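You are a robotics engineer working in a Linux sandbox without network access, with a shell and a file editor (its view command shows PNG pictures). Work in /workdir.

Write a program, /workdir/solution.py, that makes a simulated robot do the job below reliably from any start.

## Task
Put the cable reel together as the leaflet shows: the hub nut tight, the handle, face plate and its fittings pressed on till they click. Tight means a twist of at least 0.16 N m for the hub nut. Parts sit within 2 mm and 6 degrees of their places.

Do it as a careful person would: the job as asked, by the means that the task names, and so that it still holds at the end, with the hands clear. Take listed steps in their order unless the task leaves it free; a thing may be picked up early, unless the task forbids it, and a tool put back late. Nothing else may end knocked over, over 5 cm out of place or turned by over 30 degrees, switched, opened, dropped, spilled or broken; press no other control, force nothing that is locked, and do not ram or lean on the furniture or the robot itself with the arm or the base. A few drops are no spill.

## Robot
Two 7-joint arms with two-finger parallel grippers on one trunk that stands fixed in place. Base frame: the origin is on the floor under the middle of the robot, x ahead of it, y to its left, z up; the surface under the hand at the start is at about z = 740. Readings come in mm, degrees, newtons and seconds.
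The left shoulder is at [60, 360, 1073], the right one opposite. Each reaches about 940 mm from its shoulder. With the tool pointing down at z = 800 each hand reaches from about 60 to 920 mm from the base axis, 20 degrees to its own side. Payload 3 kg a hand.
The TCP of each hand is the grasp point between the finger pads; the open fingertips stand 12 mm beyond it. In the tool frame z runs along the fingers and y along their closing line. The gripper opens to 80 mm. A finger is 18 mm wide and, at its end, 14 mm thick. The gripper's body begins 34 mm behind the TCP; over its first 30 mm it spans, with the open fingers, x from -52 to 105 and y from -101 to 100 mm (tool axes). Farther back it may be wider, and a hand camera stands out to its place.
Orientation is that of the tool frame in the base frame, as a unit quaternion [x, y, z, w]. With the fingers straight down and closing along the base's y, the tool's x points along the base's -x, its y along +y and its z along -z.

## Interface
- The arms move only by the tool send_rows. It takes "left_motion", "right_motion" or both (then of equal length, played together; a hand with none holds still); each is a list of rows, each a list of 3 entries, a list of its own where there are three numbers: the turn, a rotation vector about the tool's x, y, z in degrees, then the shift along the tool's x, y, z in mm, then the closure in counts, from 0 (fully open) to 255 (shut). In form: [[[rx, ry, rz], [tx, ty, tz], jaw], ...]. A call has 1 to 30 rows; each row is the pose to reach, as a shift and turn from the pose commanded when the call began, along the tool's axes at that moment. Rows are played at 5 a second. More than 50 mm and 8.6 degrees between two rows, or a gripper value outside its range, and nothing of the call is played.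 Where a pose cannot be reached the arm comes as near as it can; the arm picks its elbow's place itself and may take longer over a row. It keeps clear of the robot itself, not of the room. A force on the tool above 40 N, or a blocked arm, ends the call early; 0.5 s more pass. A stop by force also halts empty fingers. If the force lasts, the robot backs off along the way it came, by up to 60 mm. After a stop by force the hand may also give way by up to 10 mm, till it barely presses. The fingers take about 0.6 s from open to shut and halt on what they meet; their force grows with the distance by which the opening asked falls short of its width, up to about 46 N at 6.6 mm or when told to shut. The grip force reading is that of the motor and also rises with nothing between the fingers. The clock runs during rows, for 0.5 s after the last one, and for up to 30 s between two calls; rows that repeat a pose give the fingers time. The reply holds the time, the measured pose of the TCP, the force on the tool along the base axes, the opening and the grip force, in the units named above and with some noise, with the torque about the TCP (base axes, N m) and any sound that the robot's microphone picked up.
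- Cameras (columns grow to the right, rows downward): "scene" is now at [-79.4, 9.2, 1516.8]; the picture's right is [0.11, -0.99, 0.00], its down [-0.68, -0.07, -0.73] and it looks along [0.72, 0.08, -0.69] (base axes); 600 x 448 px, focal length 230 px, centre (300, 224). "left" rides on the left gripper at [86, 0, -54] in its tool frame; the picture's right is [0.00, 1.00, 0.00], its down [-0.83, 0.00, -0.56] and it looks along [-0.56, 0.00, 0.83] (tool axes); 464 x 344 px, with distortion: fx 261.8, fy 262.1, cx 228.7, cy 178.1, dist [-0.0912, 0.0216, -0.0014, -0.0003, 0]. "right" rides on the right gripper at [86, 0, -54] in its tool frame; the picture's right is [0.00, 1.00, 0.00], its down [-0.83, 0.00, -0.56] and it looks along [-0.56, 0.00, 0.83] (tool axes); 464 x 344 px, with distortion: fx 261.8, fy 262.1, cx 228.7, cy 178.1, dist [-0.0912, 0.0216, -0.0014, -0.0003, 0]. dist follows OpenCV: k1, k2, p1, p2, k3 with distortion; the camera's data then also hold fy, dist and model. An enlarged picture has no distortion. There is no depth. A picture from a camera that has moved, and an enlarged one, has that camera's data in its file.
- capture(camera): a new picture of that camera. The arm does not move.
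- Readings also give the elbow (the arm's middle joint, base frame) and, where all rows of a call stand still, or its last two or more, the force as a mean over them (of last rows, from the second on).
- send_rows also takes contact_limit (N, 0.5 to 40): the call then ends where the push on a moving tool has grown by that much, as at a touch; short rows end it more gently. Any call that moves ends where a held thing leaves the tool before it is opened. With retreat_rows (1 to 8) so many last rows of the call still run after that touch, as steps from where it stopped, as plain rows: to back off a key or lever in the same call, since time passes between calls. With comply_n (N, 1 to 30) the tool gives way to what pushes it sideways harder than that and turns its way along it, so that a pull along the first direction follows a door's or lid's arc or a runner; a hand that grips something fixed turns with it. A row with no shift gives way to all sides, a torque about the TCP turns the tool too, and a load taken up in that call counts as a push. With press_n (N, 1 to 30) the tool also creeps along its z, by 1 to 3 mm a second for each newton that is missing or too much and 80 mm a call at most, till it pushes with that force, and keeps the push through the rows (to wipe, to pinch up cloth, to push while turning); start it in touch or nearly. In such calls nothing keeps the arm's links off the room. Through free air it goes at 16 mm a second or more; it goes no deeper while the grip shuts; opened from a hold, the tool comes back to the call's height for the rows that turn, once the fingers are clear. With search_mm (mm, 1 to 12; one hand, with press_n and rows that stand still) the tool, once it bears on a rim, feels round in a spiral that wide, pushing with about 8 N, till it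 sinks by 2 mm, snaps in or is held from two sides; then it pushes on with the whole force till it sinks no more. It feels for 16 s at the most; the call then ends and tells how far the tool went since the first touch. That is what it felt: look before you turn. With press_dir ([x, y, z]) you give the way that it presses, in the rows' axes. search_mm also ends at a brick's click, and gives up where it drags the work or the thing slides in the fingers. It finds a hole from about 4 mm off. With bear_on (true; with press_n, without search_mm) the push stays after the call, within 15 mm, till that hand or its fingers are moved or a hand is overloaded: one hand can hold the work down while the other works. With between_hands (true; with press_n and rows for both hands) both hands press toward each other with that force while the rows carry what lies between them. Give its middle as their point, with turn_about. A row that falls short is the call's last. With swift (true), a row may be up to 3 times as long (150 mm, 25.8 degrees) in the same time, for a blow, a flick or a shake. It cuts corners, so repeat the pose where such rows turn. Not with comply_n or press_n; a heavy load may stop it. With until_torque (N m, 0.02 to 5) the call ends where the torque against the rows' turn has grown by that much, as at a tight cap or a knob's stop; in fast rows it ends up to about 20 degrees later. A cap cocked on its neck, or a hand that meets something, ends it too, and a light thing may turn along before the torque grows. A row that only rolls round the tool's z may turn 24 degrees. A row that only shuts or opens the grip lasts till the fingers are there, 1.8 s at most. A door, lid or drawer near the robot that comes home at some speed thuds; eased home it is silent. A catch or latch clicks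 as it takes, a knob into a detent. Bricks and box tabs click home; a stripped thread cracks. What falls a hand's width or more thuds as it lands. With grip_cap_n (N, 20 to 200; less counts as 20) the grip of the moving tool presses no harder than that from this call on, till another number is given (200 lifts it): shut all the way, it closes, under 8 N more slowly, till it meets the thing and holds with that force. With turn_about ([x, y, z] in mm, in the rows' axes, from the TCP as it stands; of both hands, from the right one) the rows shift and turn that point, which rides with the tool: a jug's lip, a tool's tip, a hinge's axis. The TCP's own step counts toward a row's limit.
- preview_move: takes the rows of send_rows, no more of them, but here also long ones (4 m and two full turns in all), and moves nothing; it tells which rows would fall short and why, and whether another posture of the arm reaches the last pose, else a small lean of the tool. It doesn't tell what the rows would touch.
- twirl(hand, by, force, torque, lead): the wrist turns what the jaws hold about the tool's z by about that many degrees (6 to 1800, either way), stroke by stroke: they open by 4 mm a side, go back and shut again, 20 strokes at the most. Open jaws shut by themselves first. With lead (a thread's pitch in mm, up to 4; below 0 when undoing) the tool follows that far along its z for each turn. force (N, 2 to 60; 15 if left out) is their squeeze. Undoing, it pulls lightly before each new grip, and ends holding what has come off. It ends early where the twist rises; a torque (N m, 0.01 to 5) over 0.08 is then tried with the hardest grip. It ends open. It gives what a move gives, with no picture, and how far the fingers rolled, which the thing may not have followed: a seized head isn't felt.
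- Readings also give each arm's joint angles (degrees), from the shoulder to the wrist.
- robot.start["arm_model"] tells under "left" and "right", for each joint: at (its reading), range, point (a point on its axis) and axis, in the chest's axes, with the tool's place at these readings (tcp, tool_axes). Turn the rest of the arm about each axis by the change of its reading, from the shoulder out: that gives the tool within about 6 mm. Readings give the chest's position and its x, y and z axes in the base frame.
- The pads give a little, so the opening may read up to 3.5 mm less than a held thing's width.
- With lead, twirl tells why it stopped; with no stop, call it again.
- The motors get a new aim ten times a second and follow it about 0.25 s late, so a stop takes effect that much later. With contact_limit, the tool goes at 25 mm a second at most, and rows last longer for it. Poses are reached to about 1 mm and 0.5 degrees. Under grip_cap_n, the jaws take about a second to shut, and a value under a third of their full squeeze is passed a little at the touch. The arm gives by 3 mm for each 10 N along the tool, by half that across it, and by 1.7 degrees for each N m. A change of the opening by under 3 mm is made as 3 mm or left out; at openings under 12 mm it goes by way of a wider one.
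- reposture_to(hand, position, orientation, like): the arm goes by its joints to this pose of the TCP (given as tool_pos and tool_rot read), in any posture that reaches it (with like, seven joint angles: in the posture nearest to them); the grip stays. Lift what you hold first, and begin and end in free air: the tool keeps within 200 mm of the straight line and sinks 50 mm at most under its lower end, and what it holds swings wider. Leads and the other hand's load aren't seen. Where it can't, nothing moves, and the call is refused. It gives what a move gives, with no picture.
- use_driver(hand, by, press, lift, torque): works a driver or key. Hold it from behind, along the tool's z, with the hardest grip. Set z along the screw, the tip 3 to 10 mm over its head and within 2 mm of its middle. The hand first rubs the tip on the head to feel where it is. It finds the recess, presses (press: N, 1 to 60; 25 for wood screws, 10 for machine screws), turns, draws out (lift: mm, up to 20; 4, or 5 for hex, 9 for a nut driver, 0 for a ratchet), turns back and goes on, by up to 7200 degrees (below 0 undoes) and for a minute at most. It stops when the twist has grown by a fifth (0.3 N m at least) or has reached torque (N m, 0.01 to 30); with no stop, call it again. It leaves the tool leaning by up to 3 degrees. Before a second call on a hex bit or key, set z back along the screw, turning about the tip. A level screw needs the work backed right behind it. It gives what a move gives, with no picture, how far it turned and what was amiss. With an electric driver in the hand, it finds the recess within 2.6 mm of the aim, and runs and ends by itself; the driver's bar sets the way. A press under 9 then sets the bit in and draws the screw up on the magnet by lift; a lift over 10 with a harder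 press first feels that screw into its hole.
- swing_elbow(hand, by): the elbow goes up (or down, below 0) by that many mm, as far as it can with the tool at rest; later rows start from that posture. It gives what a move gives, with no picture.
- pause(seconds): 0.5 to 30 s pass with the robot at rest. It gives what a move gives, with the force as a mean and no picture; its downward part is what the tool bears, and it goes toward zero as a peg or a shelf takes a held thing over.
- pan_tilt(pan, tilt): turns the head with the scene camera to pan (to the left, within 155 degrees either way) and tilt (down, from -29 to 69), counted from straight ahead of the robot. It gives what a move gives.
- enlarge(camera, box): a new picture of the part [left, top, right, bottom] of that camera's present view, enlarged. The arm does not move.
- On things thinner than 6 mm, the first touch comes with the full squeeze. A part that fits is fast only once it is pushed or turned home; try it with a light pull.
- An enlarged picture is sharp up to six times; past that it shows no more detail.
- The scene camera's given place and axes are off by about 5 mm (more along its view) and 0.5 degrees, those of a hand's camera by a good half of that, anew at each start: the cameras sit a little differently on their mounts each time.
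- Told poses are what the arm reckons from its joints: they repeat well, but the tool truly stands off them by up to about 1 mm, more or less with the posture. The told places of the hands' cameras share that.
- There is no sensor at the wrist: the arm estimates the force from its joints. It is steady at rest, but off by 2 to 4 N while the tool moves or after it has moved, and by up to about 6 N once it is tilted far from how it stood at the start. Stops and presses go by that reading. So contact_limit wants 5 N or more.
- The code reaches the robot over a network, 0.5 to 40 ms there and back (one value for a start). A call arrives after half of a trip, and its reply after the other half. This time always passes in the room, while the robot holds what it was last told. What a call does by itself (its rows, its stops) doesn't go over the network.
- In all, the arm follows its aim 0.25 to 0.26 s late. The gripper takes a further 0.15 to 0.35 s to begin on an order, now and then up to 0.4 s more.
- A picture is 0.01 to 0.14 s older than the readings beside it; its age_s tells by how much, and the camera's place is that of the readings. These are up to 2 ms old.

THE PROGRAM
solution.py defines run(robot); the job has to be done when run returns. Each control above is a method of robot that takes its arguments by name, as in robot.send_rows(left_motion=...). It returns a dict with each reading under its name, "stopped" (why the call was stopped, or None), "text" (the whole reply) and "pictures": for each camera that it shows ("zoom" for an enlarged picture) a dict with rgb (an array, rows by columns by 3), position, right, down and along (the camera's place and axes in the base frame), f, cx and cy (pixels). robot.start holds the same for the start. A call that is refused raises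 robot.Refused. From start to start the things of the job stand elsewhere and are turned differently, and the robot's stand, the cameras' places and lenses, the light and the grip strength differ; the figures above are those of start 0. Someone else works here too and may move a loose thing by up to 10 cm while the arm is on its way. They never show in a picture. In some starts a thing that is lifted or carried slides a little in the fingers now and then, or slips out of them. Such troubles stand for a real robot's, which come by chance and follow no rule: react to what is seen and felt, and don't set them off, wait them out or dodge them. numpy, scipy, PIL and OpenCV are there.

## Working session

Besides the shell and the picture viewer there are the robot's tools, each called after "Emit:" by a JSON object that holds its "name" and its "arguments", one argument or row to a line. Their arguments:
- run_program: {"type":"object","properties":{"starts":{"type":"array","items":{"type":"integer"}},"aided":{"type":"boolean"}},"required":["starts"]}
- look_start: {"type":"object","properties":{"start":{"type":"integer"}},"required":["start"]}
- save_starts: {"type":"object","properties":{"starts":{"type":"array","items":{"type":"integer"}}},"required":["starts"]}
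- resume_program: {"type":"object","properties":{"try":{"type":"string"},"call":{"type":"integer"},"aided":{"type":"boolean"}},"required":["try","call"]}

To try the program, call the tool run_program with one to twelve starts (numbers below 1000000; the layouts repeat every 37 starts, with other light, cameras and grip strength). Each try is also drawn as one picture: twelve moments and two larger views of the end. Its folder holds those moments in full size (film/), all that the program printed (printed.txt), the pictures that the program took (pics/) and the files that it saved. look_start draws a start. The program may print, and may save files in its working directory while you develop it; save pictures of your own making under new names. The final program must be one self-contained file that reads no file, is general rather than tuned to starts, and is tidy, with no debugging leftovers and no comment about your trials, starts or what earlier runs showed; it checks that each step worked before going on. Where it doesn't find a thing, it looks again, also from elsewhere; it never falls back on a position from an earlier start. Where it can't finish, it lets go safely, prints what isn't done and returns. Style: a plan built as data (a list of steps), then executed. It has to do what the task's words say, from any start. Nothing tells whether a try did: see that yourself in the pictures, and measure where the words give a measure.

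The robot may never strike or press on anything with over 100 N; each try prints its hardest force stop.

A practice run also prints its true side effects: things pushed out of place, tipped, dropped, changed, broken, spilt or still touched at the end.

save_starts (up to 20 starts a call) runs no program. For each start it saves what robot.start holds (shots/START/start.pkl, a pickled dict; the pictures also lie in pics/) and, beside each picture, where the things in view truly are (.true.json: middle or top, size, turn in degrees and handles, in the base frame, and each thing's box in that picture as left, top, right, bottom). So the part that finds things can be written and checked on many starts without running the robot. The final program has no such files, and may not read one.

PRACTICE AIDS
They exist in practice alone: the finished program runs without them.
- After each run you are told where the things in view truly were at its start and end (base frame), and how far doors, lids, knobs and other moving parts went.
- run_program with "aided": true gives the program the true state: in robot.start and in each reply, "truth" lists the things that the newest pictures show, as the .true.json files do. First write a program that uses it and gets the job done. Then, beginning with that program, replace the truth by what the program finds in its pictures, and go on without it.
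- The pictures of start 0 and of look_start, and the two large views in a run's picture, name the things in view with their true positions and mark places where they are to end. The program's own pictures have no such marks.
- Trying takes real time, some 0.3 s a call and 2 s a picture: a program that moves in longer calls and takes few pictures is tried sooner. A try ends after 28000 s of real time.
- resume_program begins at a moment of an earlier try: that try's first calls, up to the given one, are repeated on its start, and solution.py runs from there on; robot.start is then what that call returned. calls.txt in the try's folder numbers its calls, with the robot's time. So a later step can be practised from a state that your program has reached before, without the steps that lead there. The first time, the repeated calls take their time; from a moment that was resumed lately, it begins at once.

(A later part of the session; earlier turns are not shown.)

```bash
                is_plain = slack_of(kind, result.pose, bench) is FLAT and result.score > 0.55 and kind is not WINDING_PEG
                bench.parts.append(Part(kind, result.pose, is_sure=is_plain and ceiling < BOARD_TOP + 4))
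            else:
                missing.append(kind)
        return missing

    def find(self, kind):
        """Look for a part whose place isn't known: around where it was, then from other places."""
        stations = [(hand, np.multiply(station, (1, hand.sign, 1))) for station in STATIONS for hand in self.mover.hands]
        if kind in self.bench.last_seen:
            x, y, _ = place(inverse(self.bench.board), self.bench.last_seen[kind])
            station = np.array([np.clip(x - 150, -170, -60), np.clip(y, -380, 380), 290])
            tool = (self.bench.board @ tool_pose(station))[None]
            stations.insert(0, (min(self.mover.hands, key=lambda hand: hand.strain(tool)[0] + (hand is not self.mover.active)), station))
        for hand, station in stations:
            view = self.panorama(hand, station)
            if any(not self.take_stock([view], [kind], ceiling) for ceiling in (BOARD_TOP + 3, BOARD_TOP + 95)):
                return self.bench.parts[-1]
        self.refuted.clear()
        raise Setback(f"the {kind.name} isn't to be seen")

    def inspect(self, part):
        """See how a loose part lies, from two sides; one that isn't there is struck off the bench."""
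        bench, kind, views = self.bench, part.kind, []
        distance = 135 + kind.solid.radius
        price, hand, *tools = self.mover.planner.viewpoints(part.middle, distance, 60, self.mover.active, [part])
        if not np.isfinite(price):
            raise Setback(f"the {kind.name} lies out of reach")
        for tool in sorted(tools, key=lambda pose: norm(turn_between(hand.pose, pose))):
            self.mover.travel(hand, tool, gap=60)
            views.append(self.view(hand, [part.middle], kind.solid.radius + 14, part))
        if bench.overhang(part.middle).max() > -kind.solid.radius - 10:
            edges = [view.shrunk(0.5) for view in views]
            for view in edges:
                view.blockers.append((kind.solid, part.pose))
            bench.board = fit(BOARD, bench.board, edges, (1, 1, 0.01, 0.01, 0.01, 0.02), 2.5).pose
        spots = part.middle + lattice(np.arange(-12, 13, 2), np.arange(-12, 13, 2), [0])
        scans = [Scan(view, distance) for view in views]
        result = search(kind, scans, bench, bench.relief(part), spots, views, ceiling=BOARD_TOP + 95, slack=LOOSE)
        if result.score < SEEN + 0.05:
            self.refuted.append((kind, part.middle))
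            bench.lose(part)
        else:
            pose = fit(kind.solid, result.pose, views, LOOSE, 0.8).pose
            part.placing, part.is_sure = bench.settled(kind, pose, 4), True

    def refit(self, part, view, slack, reach, axes=np.eye(4)):
        """A fit of a part near its known pose."""
        changes = part.kind.lookalikes[:2] if part.kind is HUB_NUT else []
        rough = max((fit(part.kind.solid, seed, [view], slack, reach, axes=axes)
                     for seed in [part.pose] + [part.pose @ change for change in changes]), key=lambda result: result.score)
        return fit(part.kind.solid, rough.pose, [view], slack, 0.7, part.pose @ rot_z(heading((inverse(part.pose) @ rough.pose)[:3, 0]) * bool(changes)), axes)

    def look(self, hand, part, slack, reach=2.5, around=None):
        """Correct a part's pose by a close view; returns whether it is there."""
        points = place(part.pose, part.kind.solid.creases[:, :3]) if around is None else around
        result = self.refit(part, self.view(hand, points, 3 + reach, part), slack, reach)
        if result.score > SEEN and result.points > 30:
            part.seen_at(result.pose)
        return result.score > SEEN and result.points > 30

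    def look_in_hand(self, hand, part):
        """Find how the part sits in the fingers; returns whether that could be seen."""
        view = self.view(hand, place(part.pose, part.kind.solid.creases[:, :3]), 7, part)
        result = self.refit(part, view, (1, 1, 1, 1.5, 1.5, 1.5), 1.5, hand.pose)
        if result.score < 0.45:
            known = part.placing
            for x, z, turn in lattice((-4, 0, 4), (-3, 0, 3, 7), (-10, 0, 10)):
                part.placing = shift(x, 0, z + PAD_CENTRE) @ rot_y(turn) @ shift(z=-PAD_CENTRE) @ known
                other = fit(part.kind.solid, part.pose, [view], (3, 1, 3, 2, 6, 2), 2.5, axes=hand.pose)
                result = other if other.score > result.score + 0.08 else result
            part.placing = known
        if result.score > SEEN:
            part.seen_at(result.pose)
        return result.score > SEEN
EOF
cat > src/l_skills.py <<'EOF'


# ---------------------------------------------------------------- the work itself

THREAD_PITCH = 1.25
TIGHT = 0.4         # N m to which the nut is drawn, well over what is asked
HOVER = 60          # from where a hand looks at what it is about to take


@dataclass
class Fitting:
    """A part's place on the reel, and how it gets there."""
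    kind: Kind
    host: Kind
    seat: np.ndarray            # in the host's frame
    entry: float                # height over the seat at which it first meets the host
    drop: float = 0.0           # height over the seat at which it is let go
    poke: tuple = None          # for one that clicks: a point of it to press on with the fingertips, and their gap
    part: Part = None
    is_home: bool = False

    @property
    def in_shell(self):
        return self.seat if self.host is REEL_SHELL else PLATE_SEAT @ self.seat


class Fitter:
    def __init__(self, robot):
        self.link, self.bench = Link(robot), Bench()
        self.mover = Mover(self.link, self.bench)
        self.planner, self.eyes = self.mover.planner, Eyes(self.link, self.bench, self.mover)

    # ------------------------------------------------------------ finding

    def survey(self):
        self.bench.parts.clear()
        self.eyes.take_stock(self.eyes.find_board(), [kind for kind in KINDS for _ in range(kind.count)])

    def host(self, kind):
        if not any(part.kind is kind for part in self.bench.parts):
            self.eyes.find(kind)
        return self.bench.the(kind)

    def look_from_above(self, part, hand=None, slack=(3, 3, 0.3, 0.1, 0.1, 3), reach=4):
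        """Go and look at a part on the bench; returns whether it is there."""
        distance = 130 + 1.2 * part.kind.solid.radius
        _, hand, tool, _ = self.planner.viewpoints(part.middle, distance, 60, hand or self.mover.active, self.bench.joined_to(part))
        self.mover.travel(hand, tool, gap=60)
        return self.eyes.look(hand, part, slack, reach)

    def sight_reel(self, hand=None):
        """Make sure where the reel stands, finding it anew if it has been moved."""
        shell = self.host(REEL_SHELL)
        top = next((part for part in self.bench.joined_to(shell) if part.kind is FACE_PLATE), shell)
        if not self.look_from_above(top, hand):
            self.eyes.find_reel(shell)
            if not self.look_from_above(top, hand):
                raise Setback("the reel isn't to be seen")

    # ------------------------------------------------------------ carrying

    def fetch(self, kind, goal):
        """Get a part of that kind into a hand, held so that it can be brought to the goal; returns it and the hop."""
        for _ in range(12):
            parts = self.bench.loose(kind) or [self.eyes.find(kind)]
            hop, part = min(((self.planner.route(part, goal, self.mover.active), part) for part in parts),
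                            key=lambda pair: min(pair[0].price, 99) - 3 * pair[1].is_sure)
            if not part.is_sure:
                self.eyes.inspect(part)
            elif not np.isfinite(hop.price):
                part.is_sure = False
                raise Setback(f"there is no way to take the {kind.name} to its place")
            elif self.take(part, hop):
                if hop.is_last:
                    return part, hop
                self.put_down(part, hop.end)
        raise Setback(f"the {kind.name} can't be got into a good hold")

    def approach(self, part, hop):
        """Bring the open fingers around a part, after a look at it; returns whether it was still there."""
        hand, mover = hop.hand, self.mover
        grasp = inverse(part.pose) @ hop.start @ hop.grasp
        hover = part.pose @ grasp @ shift(z=-HOVER - 0.5 * part.kind.solid.radius)
        hover[2, 3] = max(hover[2, 3], self.planner.clearance(hand, hover, hover, 60) + 20)
        mover.travel(hand, hover, gap=max(opening_for(hop.width), 40))
        lies_flat = part.kind.stance_of(part.pose)[1] < 0.5
        if not self.eyes.look(hand, part, (3, 3, 0.3, 0.1, 0.1, 4) if lies_flat else (1.5, 1.5, 0.7, 1.5, 1.5, 2), 3.5):
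            part.is_sure = False
            return False
        if part.kind.is_round:
            part.seen_at(moved_to(swung(hop.start[:3, 2] * np.sign(hop.start[:3, 2] @ part.pose[:3, 2]), part.pose[:3, 2])
                                  @ hop.start @ hop.grasp @ inverse(grasp), part.pose[:3, 3]))
        tool = part.pose @ grasp
        mover.travel(hand, shift(z=22) @ tool, gap=opening_for(hop.width))
        if hand.creep(tool, 7) and hand.pose[2, 3] > tool[2, 3] + 1.5:
            part.is_sure = False
            raise Setback(f"the fingers met something over the {part.kind.name}")
        hand.settle(tool, tolerance=0.5, tries=2)
        return True

    def take(self, part, hop):
        hand = hop.hand
        if part.kind is FACE_PLATE and hop.is_last:
            self.sight_reel(hand)       # the plate, once held, hides it
        grasp = inverse(part.pose) @ hop.start @ hop.grasp
        if not self.approach(part, hop):
            return False
        self.mover.grip(hand, part, hop.width)
        part.placing = part.pose @ grasp @ inverse(hop.grasp)
        part.hand_over(holder=hand)
        part.placing[1, 3] = inverse(hop.grasp)[1, 3]
        self.mover.lift(hand, 15, 60)
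        return True

    def put_down(self, part, pose):
        """Set the held part on the board at about that pose."""
        hand, kind = part.holder, part.kind
        self.mover.travel(hand, shift(z=20) @ pose @ inverse(part.placing))
        tool = pose @ inverse(part.placing)
        self.eyes.look_in_hand(hand, part)
        lowest = place(tool @ part.placing, kind.solid.creases[:, :3])[:, 2].min()
        hand.creep(shift(z=BOARD_TOP + 0.2 - lowest) @ tool, 6)
        self.mover.check_load(hand)
        self.mover.release(hand, part)
        part.placing = self.bench.settled(kind, part.pose, 25)
        part.is_sure = kind.stance_of(part.pose)[1] < 0.5
        self.mover.lift(hand, 25)

    def clear_hands(self):
        """After a setback: put down what is held, and come away."""
        for hand in self.mover.hands:
            part, hand.aim = self.bench.held_by(hand), hand.pose
            if part:
                self.mover.lift(hand, 25, 50)
                self.put_down(part, self.planner.way_out(hand, part))
                part.is_sure = False
            elif hand.pose[2, 3] < SAFE_HEIGHT:
                if hand.reading("grip_force") > 5 and hand.gap > 2:
                    hand.open_to(min(hand.gap + 9, 80))
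                hand.move(shift(z=SAFE_HEIGHT - hand.aim[2, 3]) @ hand.aim, speed=80)

    def make_room(self, fittings):
        """Slide the reel to where the coming fittings can be reached with ease, if it doesn't stand so."""
        self.sight_reel()
        shell, work = self.bench.the(REEL_SHELL), []
        for fitting in fittings:
            free = [part for part in self.bench.loose(fitting.kind) if all(part is not other for other, _ in work)]
            work += [(part, shift(z=fitting.drop) @ fitting.in_shell) for part in free[:1] if fitting.part is None]
        choice = self.planner.better_place(shell, work)
        if choice:
            member, hop = choice
            if not self.approach(member, hop):
                raise Setback("the reel isn't where it was")
            hand, start = hop.hand, shell.pose
            self.mover.grip(hand, member, hop.width)
            hold, end = inverse(start) @ shift(z=0.3) @ hand.aim, hop.end @ inverse(member.pose) @ start
            count = int(max(norm((end - start)[:3, 3]) / 10, norm(turn_between(start, end)) / 5)) + 2
            stopped = hand.play([slid(start, end, share) @ hold for share in np.linspace(0, 1, count)])
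            shell.seen_at(moved_to(levelled(hand.pose @ inverse(hold)), (*(hand.pose @ inverse(hold))[:2, 3], start[2, 3])))
            hand.open_to(opening_for(hop.width) + 2)
            self.mover.lift(hand, 35)
            self.sight_reel(hand)
            if stopped:
                raise Setback(f"the reel didn't slide freely ({stopped})")

    # ------------------------------------------------------------ fitting

    def fit_part(self, fitting):
        """Put a part in its place and, if it is one that clicks, press it home."""
        if fitting.part is None:
            host = self.host(fitting.host)
            goal = shift(z=fitting.drop) @ host.pose @ fitting.seat
            part, hop = self.fetch(fitting.kind, goal)
            self.insert(fitting, part, host, fitting.seat @ inverse(goal) @ hop.end)
        if fitting.poke and not fitting.is_home:
            self.press_home(fitting)
        self.confirm(fitting)

    def insert(self, fitting, part, host, seat):
        hand, mover = part.holder, self.mover

        def tool_at(rise):
            return shift(z=rise) @ host.pose @ seat @ inverse(part.placing)

        def rise():
            return part.pose[2, 3] - (host.pose @ seat)[2, 3]

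        for attempt in range(4):
            self.aim_at(part, host, tool_at(fitting.entry + (70 if part.kind is WINDING_DRUM else 25)))
            if not np.isfinite(tool_prices(hand, self.bench.relief(), tool_at(fitting.drop + 1)[None], np.array([hand.gap]))[0]):
                raise Setback(f"the {part.kind.name} has shifted too far in the fingers")
            seat = seat @ rot_z((0, 0, 1.5, -3)[attempt])
            mover.go(hand, tool_at(fitting.entry + 3), 50)
            hand.settle(tool_at(fitting.entry + 3), part.placing[:3, 3], tries=3)
            self.link.sounds.clear()
            end = fitting.drop or -2
            if hand.creep(tool_at(end), 6) and rise() > fitting.drop + 3:
                hand.push(10, rows=3, search_mm=4)
                if rise() > fitting.drop + 3 and not self.link.has_snapped():
                    hand.creep(shift(z=end - rise()) @ hand.aim, 6)
            mover.check_load(hand)
            if rise() < max(fitting.drop + 3, fitting.entry - 3.5) or self.link.has_snapped():
                break
            mover.lift(hand, fitting.entry + 6 - rise(), 40)
        else:
            raise Setback(f"the {part.kind.name} doesn't go into its place")
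        if fitting.poke and part.kind is not CARRYING_HANDLE:
            fitting.is_home = self.bear_down(hand)
        mover.release(hand, part, host)
        part.placing, fitting.part = seat, part
        if part.kind is HUB_NUT:
            part.placing = shift(z=fitting.drop + 1) @ seat
        mover.lift(hand, 30)

    def aim_at(self, part, host, tool):
        """From over the seat, see where the host is and how the part sits in the fingers."""
        hand = part.holder
        self.mover.travel(hand, tool)
        if not self.eyes.look_in_hand(hand, part):
            self.mover.check_load(hand)
            raise Setback(f"the {part.kind.name} can't be made out in the fingers")
        if part.kind is not FACE_PLATE and not self.eyes.look(hand, host, (1.5, 1.5, 0.3, 0.1, 0.1, 0.6)):
            raise Setback("the reel isn't where it was")

    def bear_down(self, hand):
        """Press down, harder and harder, until there is a click; returns whether there was."""
        for force in (18, 30):
            if not self.link.has_snapped():
                hand.push(force, comply_n=1.5)
        return self.link.has_snapped()

    def press_home(self, fitting):
        """Press on a placed part with the fingertips until it clicks."""
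        part, (point, gap) = fitting.part, fitting.poke
        yaws = range(0, 360, 15) if gap == 0 else (90, 270) if part.kind is CARRYING_HANDLE else range(0, 360, 90)
        tools = [part.host.pose @ fitting.seat @ tool_pose(point, yaw, lean) @ shift(z=-FINGERTIP) for yaw in yaws for lean in (0, -8, 8)]
        price, hand, tool = self.planner.best_tool([shift(z=3) @ tool for tool in tools], gap, [part], self.mover.active)
        if not np.isfinite(price):
            raise Setback(f"the {part.kind.name} is out of reach for pressing")
        self.mover.travel(hand, shift(z=12) @ tool, gap=gap)
        self.link.sounds.clear()
        hand.creep(shift(z=-8) @ tool, 6)
        for depth in (8, 14, 22):
            if not self.bear_down(hand):
                hand.play([shift(z=-depth) @ hand.aim] * 3)
        fitting.is_home = self.link.has_snapped()
        hand.aim = hand.pose
        self.mover.go(hand, shift(z=35) @ tool, 60)
        if not fitting.is_home:
            self.confirm(fitting)
            raise Setback(f"the {part.kind.name} doesn't click")

    def confirm(self, fitting):
        """See that a part sits in its place."""
        part, hand = fitting.part, self.mover.active
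        self.mover.travel(hand, shift(z=25 + 0.6 * part.kind.solid.radius) @ hand.aim, gap=max(hand.gap, 40))
        view = self.eyes.view(hand, place(part.pose, part.kind.solid.creases[:, :3]), 8, part)
        result = self.eyes.refit(part, view, (1, 1, 3, 1.5, 1.5, 1.5), 3)
        error = place(inverse(part.pose) @ result.pose, part.kind.solid.middle) - part.kind.solid.middle
        if result.score < SEEN or norm(error[:2]) > 3 or abs(error[2]) > 3:
            self.bench.lose(part)
            fitting.part, fitting.is_home = None, False
            raise Setback(f"the {part.kind.name} doesn't sit in its place")

    # ------------------------------------------------------------ the nut and the plate's bearing

    def tighten(self, fitting):
        """Run the nut down, then draw it tight while pressing the reel onto the board."""
        nut, shell = fitting.part, fitting.part.host
        tools = [shell.pose @ nut.placing @ tool_pose((0, 0, 11 + PAD_CENTRE), yaw) for yaw in range(0, 360, 10)]
        hand = self.planner.best_tool(tools, 42, [nut], self.mover.active)[1]
        tool = min(tools, key=lambda pose: abs(hand.posture(pose[None])[3][0] + 45))
        self.mover.travel(hand, shift(z=HOVER) @ tool, gap=42)
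        self.eyes.look(hand, shell, (1.5, 1.5, 0.3, 0.1, 0.1, 0.6))
        for _ in range(14):
            tool = moved_to(tool, place(nut.pose, (0, 0, 11 + PAD_CENTRE)))
            self.mover.go(hand, tool, 50)
            hand.settle(tool, tolerance=0.4, tries=2)
            reply = self.link.call("twirl", hand=hand.side, by=360, force=20, lead=THREAD_PITCH, torque=0.12)
            hand.aim = hand.pose
            height = max(nut.placing[2, 3] + hand.pose[2, 3] - tool[2, 3], fitting.seat[2, 3])
            nut.placing = moved_to(nut.placing, (0, 0, height))
            if reply["stopped"] and height < fitting.seat[2, 3] + 2:
                break
        else:
            raise Setback("the hub nut doesn't run down")
        nut.placing = fitting.seat
        self.mover.go(hand, moved_to(tool, place(nut.pose, (0, 0, 11.5 + PAD_CENTRE))), 40)
        self.mover.grip(hand, nut, 31.2)
        hand.rest()
        slack, twist = hand.reading("moment")[2], 0.0
        for _ in range(25):
            turned = hand.aim @ rot_z(2 if twist > 0.1 else 4)
            hand.play([turned] * 3, press_n=15)
            twist = hand.reading("moment")[2] - slack
            if twist > TIGHT:
                break
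        hand.open_to(42)
        self.mover.lift(hand, 30)
        self.confirm(fitting)
        if twist <= TIGHT:
            raise Setback("the hub nut doesn't come tight")

    def align_plate(self):
        """The plate turns with the drum: bring its label back toward the handle if it has been turned."""
        plate, handle, socket = (self.bench.the(kind) for kind in (FACE_PLATE, CARRYING_HANDLE, SOCKET_MODULE))
        for _ in range(3):
            self.sight_reel()
            seen = plate.pose
            if not self.look_from_above(handle, slack=(6, 6, 0.5, 0.2, 0.2, 4), reach=8):
                raise Setback("the handle isn't to be seen")
            bearing = wrap(heading(place(inverse(seen), handle.middle)) + 90)
            plate.placing = PLATE_SEAT @ rot_z(-bearing)
            plate.seen_at(seen)
            if abs(bearing) < 2.5:
                return
            _, hop = self.planner.slide([socket], seen @ rot_z(bearing) @ inverse(seen), self.bench.relief(socket))
            if np.isfinite(hop.price) and self.approach(socket, hop):
                self.mover.grip(hop.hand, socket, hop.width)
                self.mover.go(hop.hand, plate.pose @ rot_z(bearing) @ inverse(plate.pose) @ hop.hand.aim, 30)
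                hop.hand.open_to(opening_for(hop.width))
                self.mover.lift(hop.hand, 35)
                plate.placing = PLATE_SEAT
        raise Setback("the face plate's label doesn't point to the handle")
EOF
cat > src/m_plan.py <<'EOF'


# ---------------------------------------------------------------- the plan

PLATE_SEAT = shift(z=47.5)
TRIES = 4       # of one step


@dataclass
class Step:
    title: str
    skill: object       # a method of Fitter
    arguments: tuple = ()


def make_plan():
    """The leaflet's steps, in its order."""
    nut = Fitting(HUB_NUT, REEL_SHELL, shift(z=34), entry=11.5, drop=6.5)
    inside = [Fitting(CARRYING_HANDLE, REEL_SHELL, shift(0, -122.4, 16.8), entry=14.5, poke=((0, 15.4, 17), 76)),
              Fitting(LEAD_GUIDE, REEL_SHELL, shift(90, 0, 9), entry=44),
              Fitting(NYLON_WASHER, REEL_SHELL, shift(z=8.5), entry=37, drop=7),
              Fitting(WINDING_DRUM, REEL_SHELL, shift(z=16.8), entry=29),
              Fitting(NYLON_WASHER, REEL_SHELL, shift(z=25.4), entry=20),
              nut]
    outside = [Fitting(FACE_PLATE, REEL_SHELL, PLATE_SEAT, entry=6, poke=((0, 0, 24.6), 46)),
               Fitting(SOCKET_MODULE, FACE_PLATE, shift(z=9.4), entry=16, poke=((0, 0, 24.3), 28)),
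               Fitting(RESET_CAP, FACE_PLATE, shift(*CAP_PIN, 17.5), entry=7, poke=((0, 0, 11), 0)),
               Fitting(PILOT_LENS, FACE_PLATE, shift(*LENS_PIN, 17.5), entry=7, poke=((0, 0, 11), 0)),
               *(Fitting(WINDING_PEG, FACE_PLATE, shift(*pin, 17), entry=9, poke=((0, 0, 24), 0)) for pin in PEG_PINS)]

    def fit_all(fittings):
        return [Step("bring the shell within reach", Fitter.make_room, (fittings,)),
                *(Step(f"fit the {fitting.kind.name}", Fitter.fit_part, (fitting,)) for fitting in fittings)]

    return [Step("find the parts", Fitter.survey),
            *fit_all(inside),
            Step("tighten the hub nut", Fitter.tighten, (nut,)),
            *fit_all(outside),
            Step("turn the face plate's label toward the handle", Fitter.align_plate)]


def carry_out(step, fitter, setbacks):
    """Do one step, recovering from setbacks; returns whether it is done."""
    for attempt in range(TRIES):
        try:
            if attempt:
                fitter.recover()
            step.skill(fitter, *step.arguments)
            return True
        except setbacks as setback:
            print(f"{step.title}: {setback}")
    return False


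def run(robot):
    fitter, plan, setbacks = Fitter(robot), make_plan(), (Setback, robot.Refused)
    while plan and carry_out(plan[0], fitter, setbacks):
        plan.pop(0)
    carry_out(Step("take the hands away", Fitter.withdraw), fitter, setbacks)
    print("Not done: " + "; ".join(step.title for step in plan) if plan else "The cable reel is put together.")
EOF
python - <<'EOF'
p='/workdir/src/l_skills.py'; s=open(p).read()
s=s.replace('''    def make_room(self''','''    def recover(self):
        self.clear_hands()
        if self.bench.parts:
            self.sight_reel()

    def withdraw(self):
        self.clear_hands()
        for hand in self.mover.hands:
            self.mover.park(hand)

    def make_room(self''')
open(p,'w').write(s)

p='/workdir/src/g_world.py'; s=open(p).read()
s=s.replace("self.board, self.parts = None, []\n","self.board, self.parts, self.last_seen = None, [], {}\n")
s=s.replace('''    def held_by(self''','''    def lose(self, part):
        """Strike off a part that isn't where it was."""
        self.last_seen[part.kind] = part.middle
        self.parts.remove(part)

    def held_by(self''')
open(p,'w').write(s)

p='/workdir/src/h_search.py'; s=open(p).read()
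s=s.replace('''        self.maps = np.array(maps)
        for solid, pose in view.blockers:
            self.cover(solid, pose)
''','''        self.maps, self.own_blockers = np.array(maps), source.blockers
        if distance is None:
            for solid, pose in view.blockers:
                self.cover(solid, pose)

    def allow_for(self, things, keep_surfaces):
        """Let known things stand in the way; unless something may lie on them, leave out all that shows of them."""
        self.source.blockers = self.own_blockers + things
        for solid, pose in () if keep_surfaces else things:
            self.cover(solid, pose)
''')
s=s.replace("views=None, ceiling=BOARD_TOP + 3):","views=None, ceiling=BOARD_TOP + 3, slack=None):").replace("slack_of(kind, pose, bench), 3, scan)","slack or slack_of(kind, pose, bench), 3, scan)")
s=s.replace("FLAT, FREE = (3, 3, 0.3, 0.1, 0.1, 6), (3, 3, 1.5, 8, 8, 8)     # slack of a part on a level, and of one that leans","# Slack of a part on a level, of one that may lean, and of one that is seen from two sides.\nFLAT, FREE, LOOSE = (3, 3, 0.3, 0.1, 0.1, 6), (3, 3, 1.5, 8, 8, 8), (4, 4, 4, 12, 12, 12)")
open(p,'w').write(s)

p='/workdir/src/i_planner.py'; s=open(p).read()
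s=s.replace("def clearance(self, hand, start, end):","def clearance(self, hand, start, end, gap):").replace("np.vstack([finger_points(hand.gap), BODY_POINTS]), self","np.vstack([finger_points(gap), BODY_POINTS]), self")
s=s.replace('''    def clearance(self''','''    def way_out(self, hand, part):
        """A pose at which the hand can put down the part that it holds."""
        kind, relief = part.kind, self.bench.relief()
        spots = self.spots(part, relief, lambda spots: np.linalg.norm(spots - part.middle, axis=1) / 100 + reach_price(hand, spots), 6)
        up = kind.stance_of(part.pose)[0]
        turns = [rot_z(yaw) @ turn for yaw in range(0, 360, 15) for turn in (swung(up, UP), part.pose)]
        poses = np.array([kind.at_rest(turn, spot) for spot in spots for turn in turns]).reshape(-1, 4, 4)
        tools = shift(z=1.5) @ poses @ inverse(part.placing)
        prices = tool_prices(hand, relief, tools, np.full(len(tools), opening_for(hand.gap)))
        prices += [kind.stance_of(pose)[1] / 3 + norm(turn_between(part.pose, pose)) / 180 for pose in poses]
        if not np.isfinite(prices).any():
            raise Setback(f"there is no place to put the {kind.name} down")
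        return poses[prices.argmin()]

    def clearance(self''')
s=s.replace("if member.kind in (REEL_SHELL, CARRYING_HANDLE):","if member.kind in (REEL_SHELL, CARRYING_HANDLE) or len(members) == 1:")
open(p,'w').write(s)

p='/workdir/src/k_eyes.py'; s=open(p).read()
s=s.replace('''    def inspect(self, part):''','''    def find_reel(self, shell):
        """Find the reel anew, by the topmost of its large parts."""
        bench, members = self.bench, self.bench.joined_to(shell)
        top = [part for kind in (FACE_PLATE, WINDING_DRUM, REEL_SHELL) for part in members if part.kind is kind][0]
        stand = Relief(bench.board, [])
        stand.heights += top.pose[2, 3] - shell.pose[2, 3]
        for station, hand in itertools.product(STATIONS, self.mover.hands):
            view = self.panorama(hand, np.multiply(station, (1, hand.sign, 1)))
            scan = Scan(view)
            result = search(top.kind, [scan], bench, stand, spots_on(bench, top.kind), ceiling=top.pose[2, 3] + 3)
            if result.score > FOUND - 0.05:
                top.seen_at(result.pose)
                if top.kind is WINDING_DRUM:
                    scan.allow_for(bench.blockers(shell), keep_surfaces=True)
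                    shell.seen_at(best_fit(REEL_SHELL, shell.pose, [view], FLAT, 3, scan).pose)
                return

    def inspect(self, part):''')
open(p,'w').write(s)
EOF
cat > dev.py <<'EOF'


# ---- development logging (never part of the final program)
np.set_printoptions(suppress=True, linewidth=200, precision=1)
import time as _time, pickle as _pickle, os as _os
from PIL import Image as _Image
_S = dict(n=0, calls=0, link=None)
def _log(*a): print(f"[{_S['calls']} t{_S['link'].readings['t']:.0f}]" if _S['link'] else '', *a, flush=True)
def _draw(view, solid, pose, name):
    im = (255 * (np.clip(view.rgb, 0, 255) / 255.) ** 0.6).astype('uint8')
    for so, po in (solid if isinstance(solid, list) else [(solid, pose)]):
        pts, px, n = view.outline(so, po)
        if len(px):
            o, s = view.edges_near(px, n, 3); hit = (s * np.exp(-0.5 * (o / 1.5) ** 2)).max(1)
            for p, h in zip(px, hit): cv2.circle(im, (int(p[0] * 16), int(p[1] * 16)), 10, (0, 255, 0) if h > 0.4 else (255, 0, 255), -1, cv2.LINE_AA, 4)
    _S['n'] += 1; _Image.fromarray(im).save(f"v{_S['n']:03d}_{name.replace(' ', '_')}.jpg", quality=88); return f"v{_S['n']:03d}"
def _wrap(owner, name):
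    def deco(f):
        old = getattr(owner, name) if owner else globals()[name]
        new = lambda *a, **k: f(old, *a, **k)
        setattr(owner, name, new) if owner else globals().__setitem__(name, new)
    return deco
@_wrap(Link, 'call')
def _(old, self, name, **k):
    _S['link'] = self; n = len(self.sounds); r = old(self, name, **k); _S['calls'] += 1
    side = k.get('hand') or ('left' if 'left_motion' in k else 'right')
    opts = {a: b for a, b in k.items() if a in ('press_n', 'search_mm', 'contact_limit', 'by')}
    if r.get('stopped') or self.sounds[n:] or 'press_n' in k or name == 'twirl':
        _log('   ', name, opts, (r.get('stopped') or '')[:150], self.sounds[n:], np.array(r[f'{side}_tool_pos']), 'F', np.array(r[f'{side}_force']), 'Mz', r[f'{side}_moment'][2], 'gap', r[f'{side}_finger_gap'])
    return r
@_wrap(Eyes, 'refit')
def _(old, self, part, view, slack, reach, *a):
    before = part.pose; r = old(self, part, view, slack, reach, *a); m = part.kind.solid.middle
    _log('  see', part.kind.name, 'held' if part.holder else '', f'{r.score:.2f}/{r.points}', place(r.pose, m) - place(before, m), turn_between(before, r.pose), _draw(view, part.kind.solid, r.pose, part.kind.name)); return r
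@_wrap(None, 'search')
def _(old, kind, scans, bench, relief, spots, views=None, **k):
    r = old(kind, scans, bench, relief, spots, views, **k)
    _log('  search', kind.name, f'{r.score:.2f}', place(r.pose, kind.solid.middle), f'tilt {tilt_of(kind.tidied(r.pose)):.0f} head {heading(r.pose[:3,2]):.0f} yaw {heading(r.pose[:3,0]):.0f}', [_draw(v, kind.solid, r.pose, 'inspect') for v in views or []]); return r
@_wrap(Eyes, 'take_stock')
def _(old, self, views, kinds, *a):
    r = old(self, views, kinds, *a)
    for v in views: b = v.blockers; v.blockers = b[:1]; _draw(v, [(BOARD, self.bench.board)] + self.bench.blockers(), None, 'stock'); v.blockers = b
    return r
@_wrap(Eyes, 'calibrate')
def _(old, self, hand):
    old(self, hand); c = inverse(CAMERA_MOUNT) @ hand.mount; _log('  mount', hand.side, c[:3, 3], turn_between(np.eye(4), c))
@_wrap(Fitter, 'take')
def _(old, self, part, hop):
    _log(' take', part.kind.name, hop.hand.side, f'price {hop.price:.1f} last {hop.is_last} width {hop.width} lean', *(f'{tilt_of(p @ hop.grasp @ POINTING_DOWN):.0f}' for p in (hop.start, hop.end)), part.middle, hop.end[:3, 3]); return old(self, part, hop)
@_wrap(Mover, 'grip')
def _(old, self, hand, part, width):
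    old(self, hand, part, width); _log('  grip', hand.gap, hand.force)
@_wrap(Mover, 'release')
def _(old, self, hand, part, host=None):
    _log('  release', part.kind.name, (inverse(host.pose) @ part.pose)[:3, 3] if host else part.middle, hand.force); old(self, hand, part, host)
@_wrap(Planner, 'better_place')
def _(old, self, shell, work):
    r = old(self, shell, work); _log(' better', shell.pose[:2, 3], r and (r[0].kind.name, r[1].hand.side, round(r[1].price, 1), r[1].end[:2, 3], round(heading((r[1].end @ inverse(r[1].start))[:3, 0])))); return r
@_wrap(None, 'carry_out')
def _(old, step, fitter, setbacks):
    _S['link'] = fitter.link; _log('STEP', step.title, f'cpu {_time.process_time():.0f}'); return old(step, fitter, setbacks)
EOF
python build.py dev.py && python -m pyflakes solution.py 2>&1 | head; grep -n "heard" -r runs/016*/printed.txt | head -3; ls runs/016*/ | head -20; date
```

```text
2109 lines
python3.13: No module named pyflakes
18:press 20 [-0.02  0.4  -1.02] [-0.9  0.3 10.9] ['heard: snap']
44:press [-0.17  0.29 -1.24] [-0.5 -0.8  8.2] ['heard: snap']
calls.txt
film
film.png
pics
printed.txt
solution.py
v01_peg.png
v02_in.png
v03_in.png
v04_stood.png
v05_stood.png
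v06_in.png
v07_reel.png
v08_inhand2.png
v09_peg_on.png
v10_peg.png
v11_in.png
v12_in.png
v13_stood.png
v14_stood.png
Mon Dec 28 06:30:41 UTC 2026
```

```bash
cd /workdir; ls; wc -l src/*.py dev.py; cat build.py; cat dev.py
```

```text
build.py
dev.py
dims.py
dv.py
exp
explib.py
mont.py
pics
runs
shots
solution.py
src
start0
tfind.py
tplan.py
w
   117 src/a_geo.py
   167 src/b_shapes.py
    89 src/c_parts.py
   141 src/d_vision.py
   177 src/e_arm.py
   124 src/f_kinds.py
   127 src/g_world.py
   230 src/h_search.py
   231 src/i_planner.py
    71 src/j_mover.py
   178 src/k_eyes.py
   334 src/l_skills.py
    60 src/m_plan.py
    61 dev.py
  2107 total
"""build.py [extra files...]: concatenate src (letters in env SRC) and extras into solution.py"""
import glob,sys,os
L=os.environ.get('SRC')
s=''.join(open(f).read() for f in sorted(glob.glob('/workdir/src/*.py')) if not L or os.path.basename(f)[0] in L)
for f in sys.argv[1:]: s+='\n\n'+open(f).read()
compile(s,'solution.py','exec'); open('/workdir/solution.py','w').write(s); print(len(s.splitlines()),'lines')


# ---- development logging (never part of the final program)
np.set_printoptions(suppress=True, linewidth=200, precision=1)
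import time as _time, pickle as _pickle, os as _os
from PIL import Image as _Image
_S = dict(n=0, calls=0, link=None)
def _log(*a): print(f"[{_S['calls']} t{_S['link'].readings['t']:.0f}]" if _S['link'] else '', *a, flush=True)
def _draw(view, solid, pose, name):
    im = (255 * (np.clip(view.rgb, 0, 255) / 255.) ** 0.6).astype('uint8')
    for so, po in (solid if isinstance(solid, list) else [(solid, pose)]):
        pts, px, n = view.outline(so, po)
        if len(px):
            o, s = view.edges_near(px, n, 3); hit = (s * np.exp(-0.5 * (o / 1.5) ** 2)).max(1)
            for p, h in zip(px, hit): cv2.circle(im, (int(p[0] * 16), int(p[1] * 16)), 10, (0, 255, 0) if h > 0.4 else (255, 0, 255), -1, cv2.LINE_AA, 4)
    _S['n'] += 1; _Image.fromarray(im).save(f"v{_S['n']:03d}_{name.replace(' ', '_')}.jpg", quality=88); return f"v{_S['n']:03d}"
def _wrap(owner, name):
    def deco(f):
        old = getattr(owner, name) if owner else globals()[name]
        new = lambda *a, **k: f(old, *a, **k)
        setattr(owner, name, new) if owner else globals().__setitem__(name, new)
    return deco
@_wrap(Link, 'call')
def _(old, self, name, **k):
    _S['link'] = self; n = len(self.sounds); r = old(self, name, **k); _S['calls'] += 1
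    side = k.get('hand') or ('left' if 'left_motion' in k else 'right')
    opts = {a: b for a, b in k.items() if a in ('press_n', 'search_mm', 'contact_limit', 'by')}
    if r.get('stopped') or self.sounds[n:] or 'press_n' in k or name == 'twirl':
        _log('   ', name, opts, (r.get('stopped') or '')[:150], self.sounds[n:], np.array(r[f'{side}_tool_pos']), 'F', np.array(r[f'{side}_force']), 'Mz', r[f'{side}_moment'][2], 'gap', r[f'{side}_finger_gap'])
    return r
@_wrap(Eyes, 'refit')
def _(old, self, part, view, slack, reach, *a):
    before = part.pose; r = old(self, part, view, slack, reach, *a); m = part.kind.solid.middle
    _log('  see', part.kind.name, 'held' if part.holder else '', f'{r.score:.2f}/{r.points}', place(r.pose, m) - place(before, m), turn_between(before, r.pose), _draw(view, part.kind.solid, r.pose, part.kind.name)); return r
@_wrap(None, 'search')
def _(old, kind, scans, bench, relief, spots, views=None, **k):
    r = old(kind, scans, bench, relief, spots, views, **k)
    _log('  search', kind.name, f'{r.score:.2f}', place(r.pose, kind.solid.middle), f'tilt {tilt_of(kind.tidied(r.pose)):.0f} head {heading(r.pose[:3,2]):.0f} yaw {heading(r.pose[:3,0]):.0f}', [_draw(v, kind.solid, r.pose, 'inspect') for v in views or []]); return r
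@_wrap(Eyes, 'take_stock')
def _(old, self, views, kinds, *a):
    r = old(self, views, kinds, *a)
    for v in views: b = v.blockers; v.blockers = b[:1]; _draw(v, [(BOARD, self.bench.board)] + self.bench.blockers(), None, 'stock'); v.blockers = b
    return r
@_wrap(Eyes, 'calibrate')
def _(old, self, hand):
    old(self, hand); c = inverse(CAMERA_MOUNT) @ hand.mount; _log('  mount', hand.side, c[:3, 3], turn_between(np.eye(4), c))
@_wrap(Fitter, 'take')
def _(old, self, part, hop):
    _log(' take', part.kind.name, hop.hand.side, f'price {hop.price:.1f} last {hop.is_last} width {hop.width} lean', *(f'{tilt_of(p @ hop.grasp @ POINTING_DOWN):.0f}' for p in (hop.start, hop.end)), part.middle, hop.end[:3, 3]); return old(self, part, hop)
@_wrap(Mover, 'grip')
def _(old, self, hand, part, width):
    old(self, hand, part, width); _log('  grip', hand.gap, hand.force)
@_wrap(Mover, 'release')
def _(old, self, hand, part, host=None):
    _log('  release', part.kind.name, (inverse(host.pose) @ part.pose)[:3, 3] if host else part.middle, hand.force); old(self, hand, part, host)
@_wrap(Planner, 'better_place')
def _(old, self, shell, work):
    r = old(self, shell, work); _log(' better', shell.pose[:2, 3], r and (r[0].kind.name, r[1].hand.side, round(r[1].price, 1), r[1].end[:2, 3], round(heading((r[1].end @ inverse(r[1].start))[:3, 0])))); return r
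@_wrap(None, 'carry_out')
def _(old, step, fitter, setbacks):
    _S['link'] = fitter.link; _log('STEP', step.title, f'cpu {_time.process_time():.0f}'); return old(step, fitter, setbacks)
```

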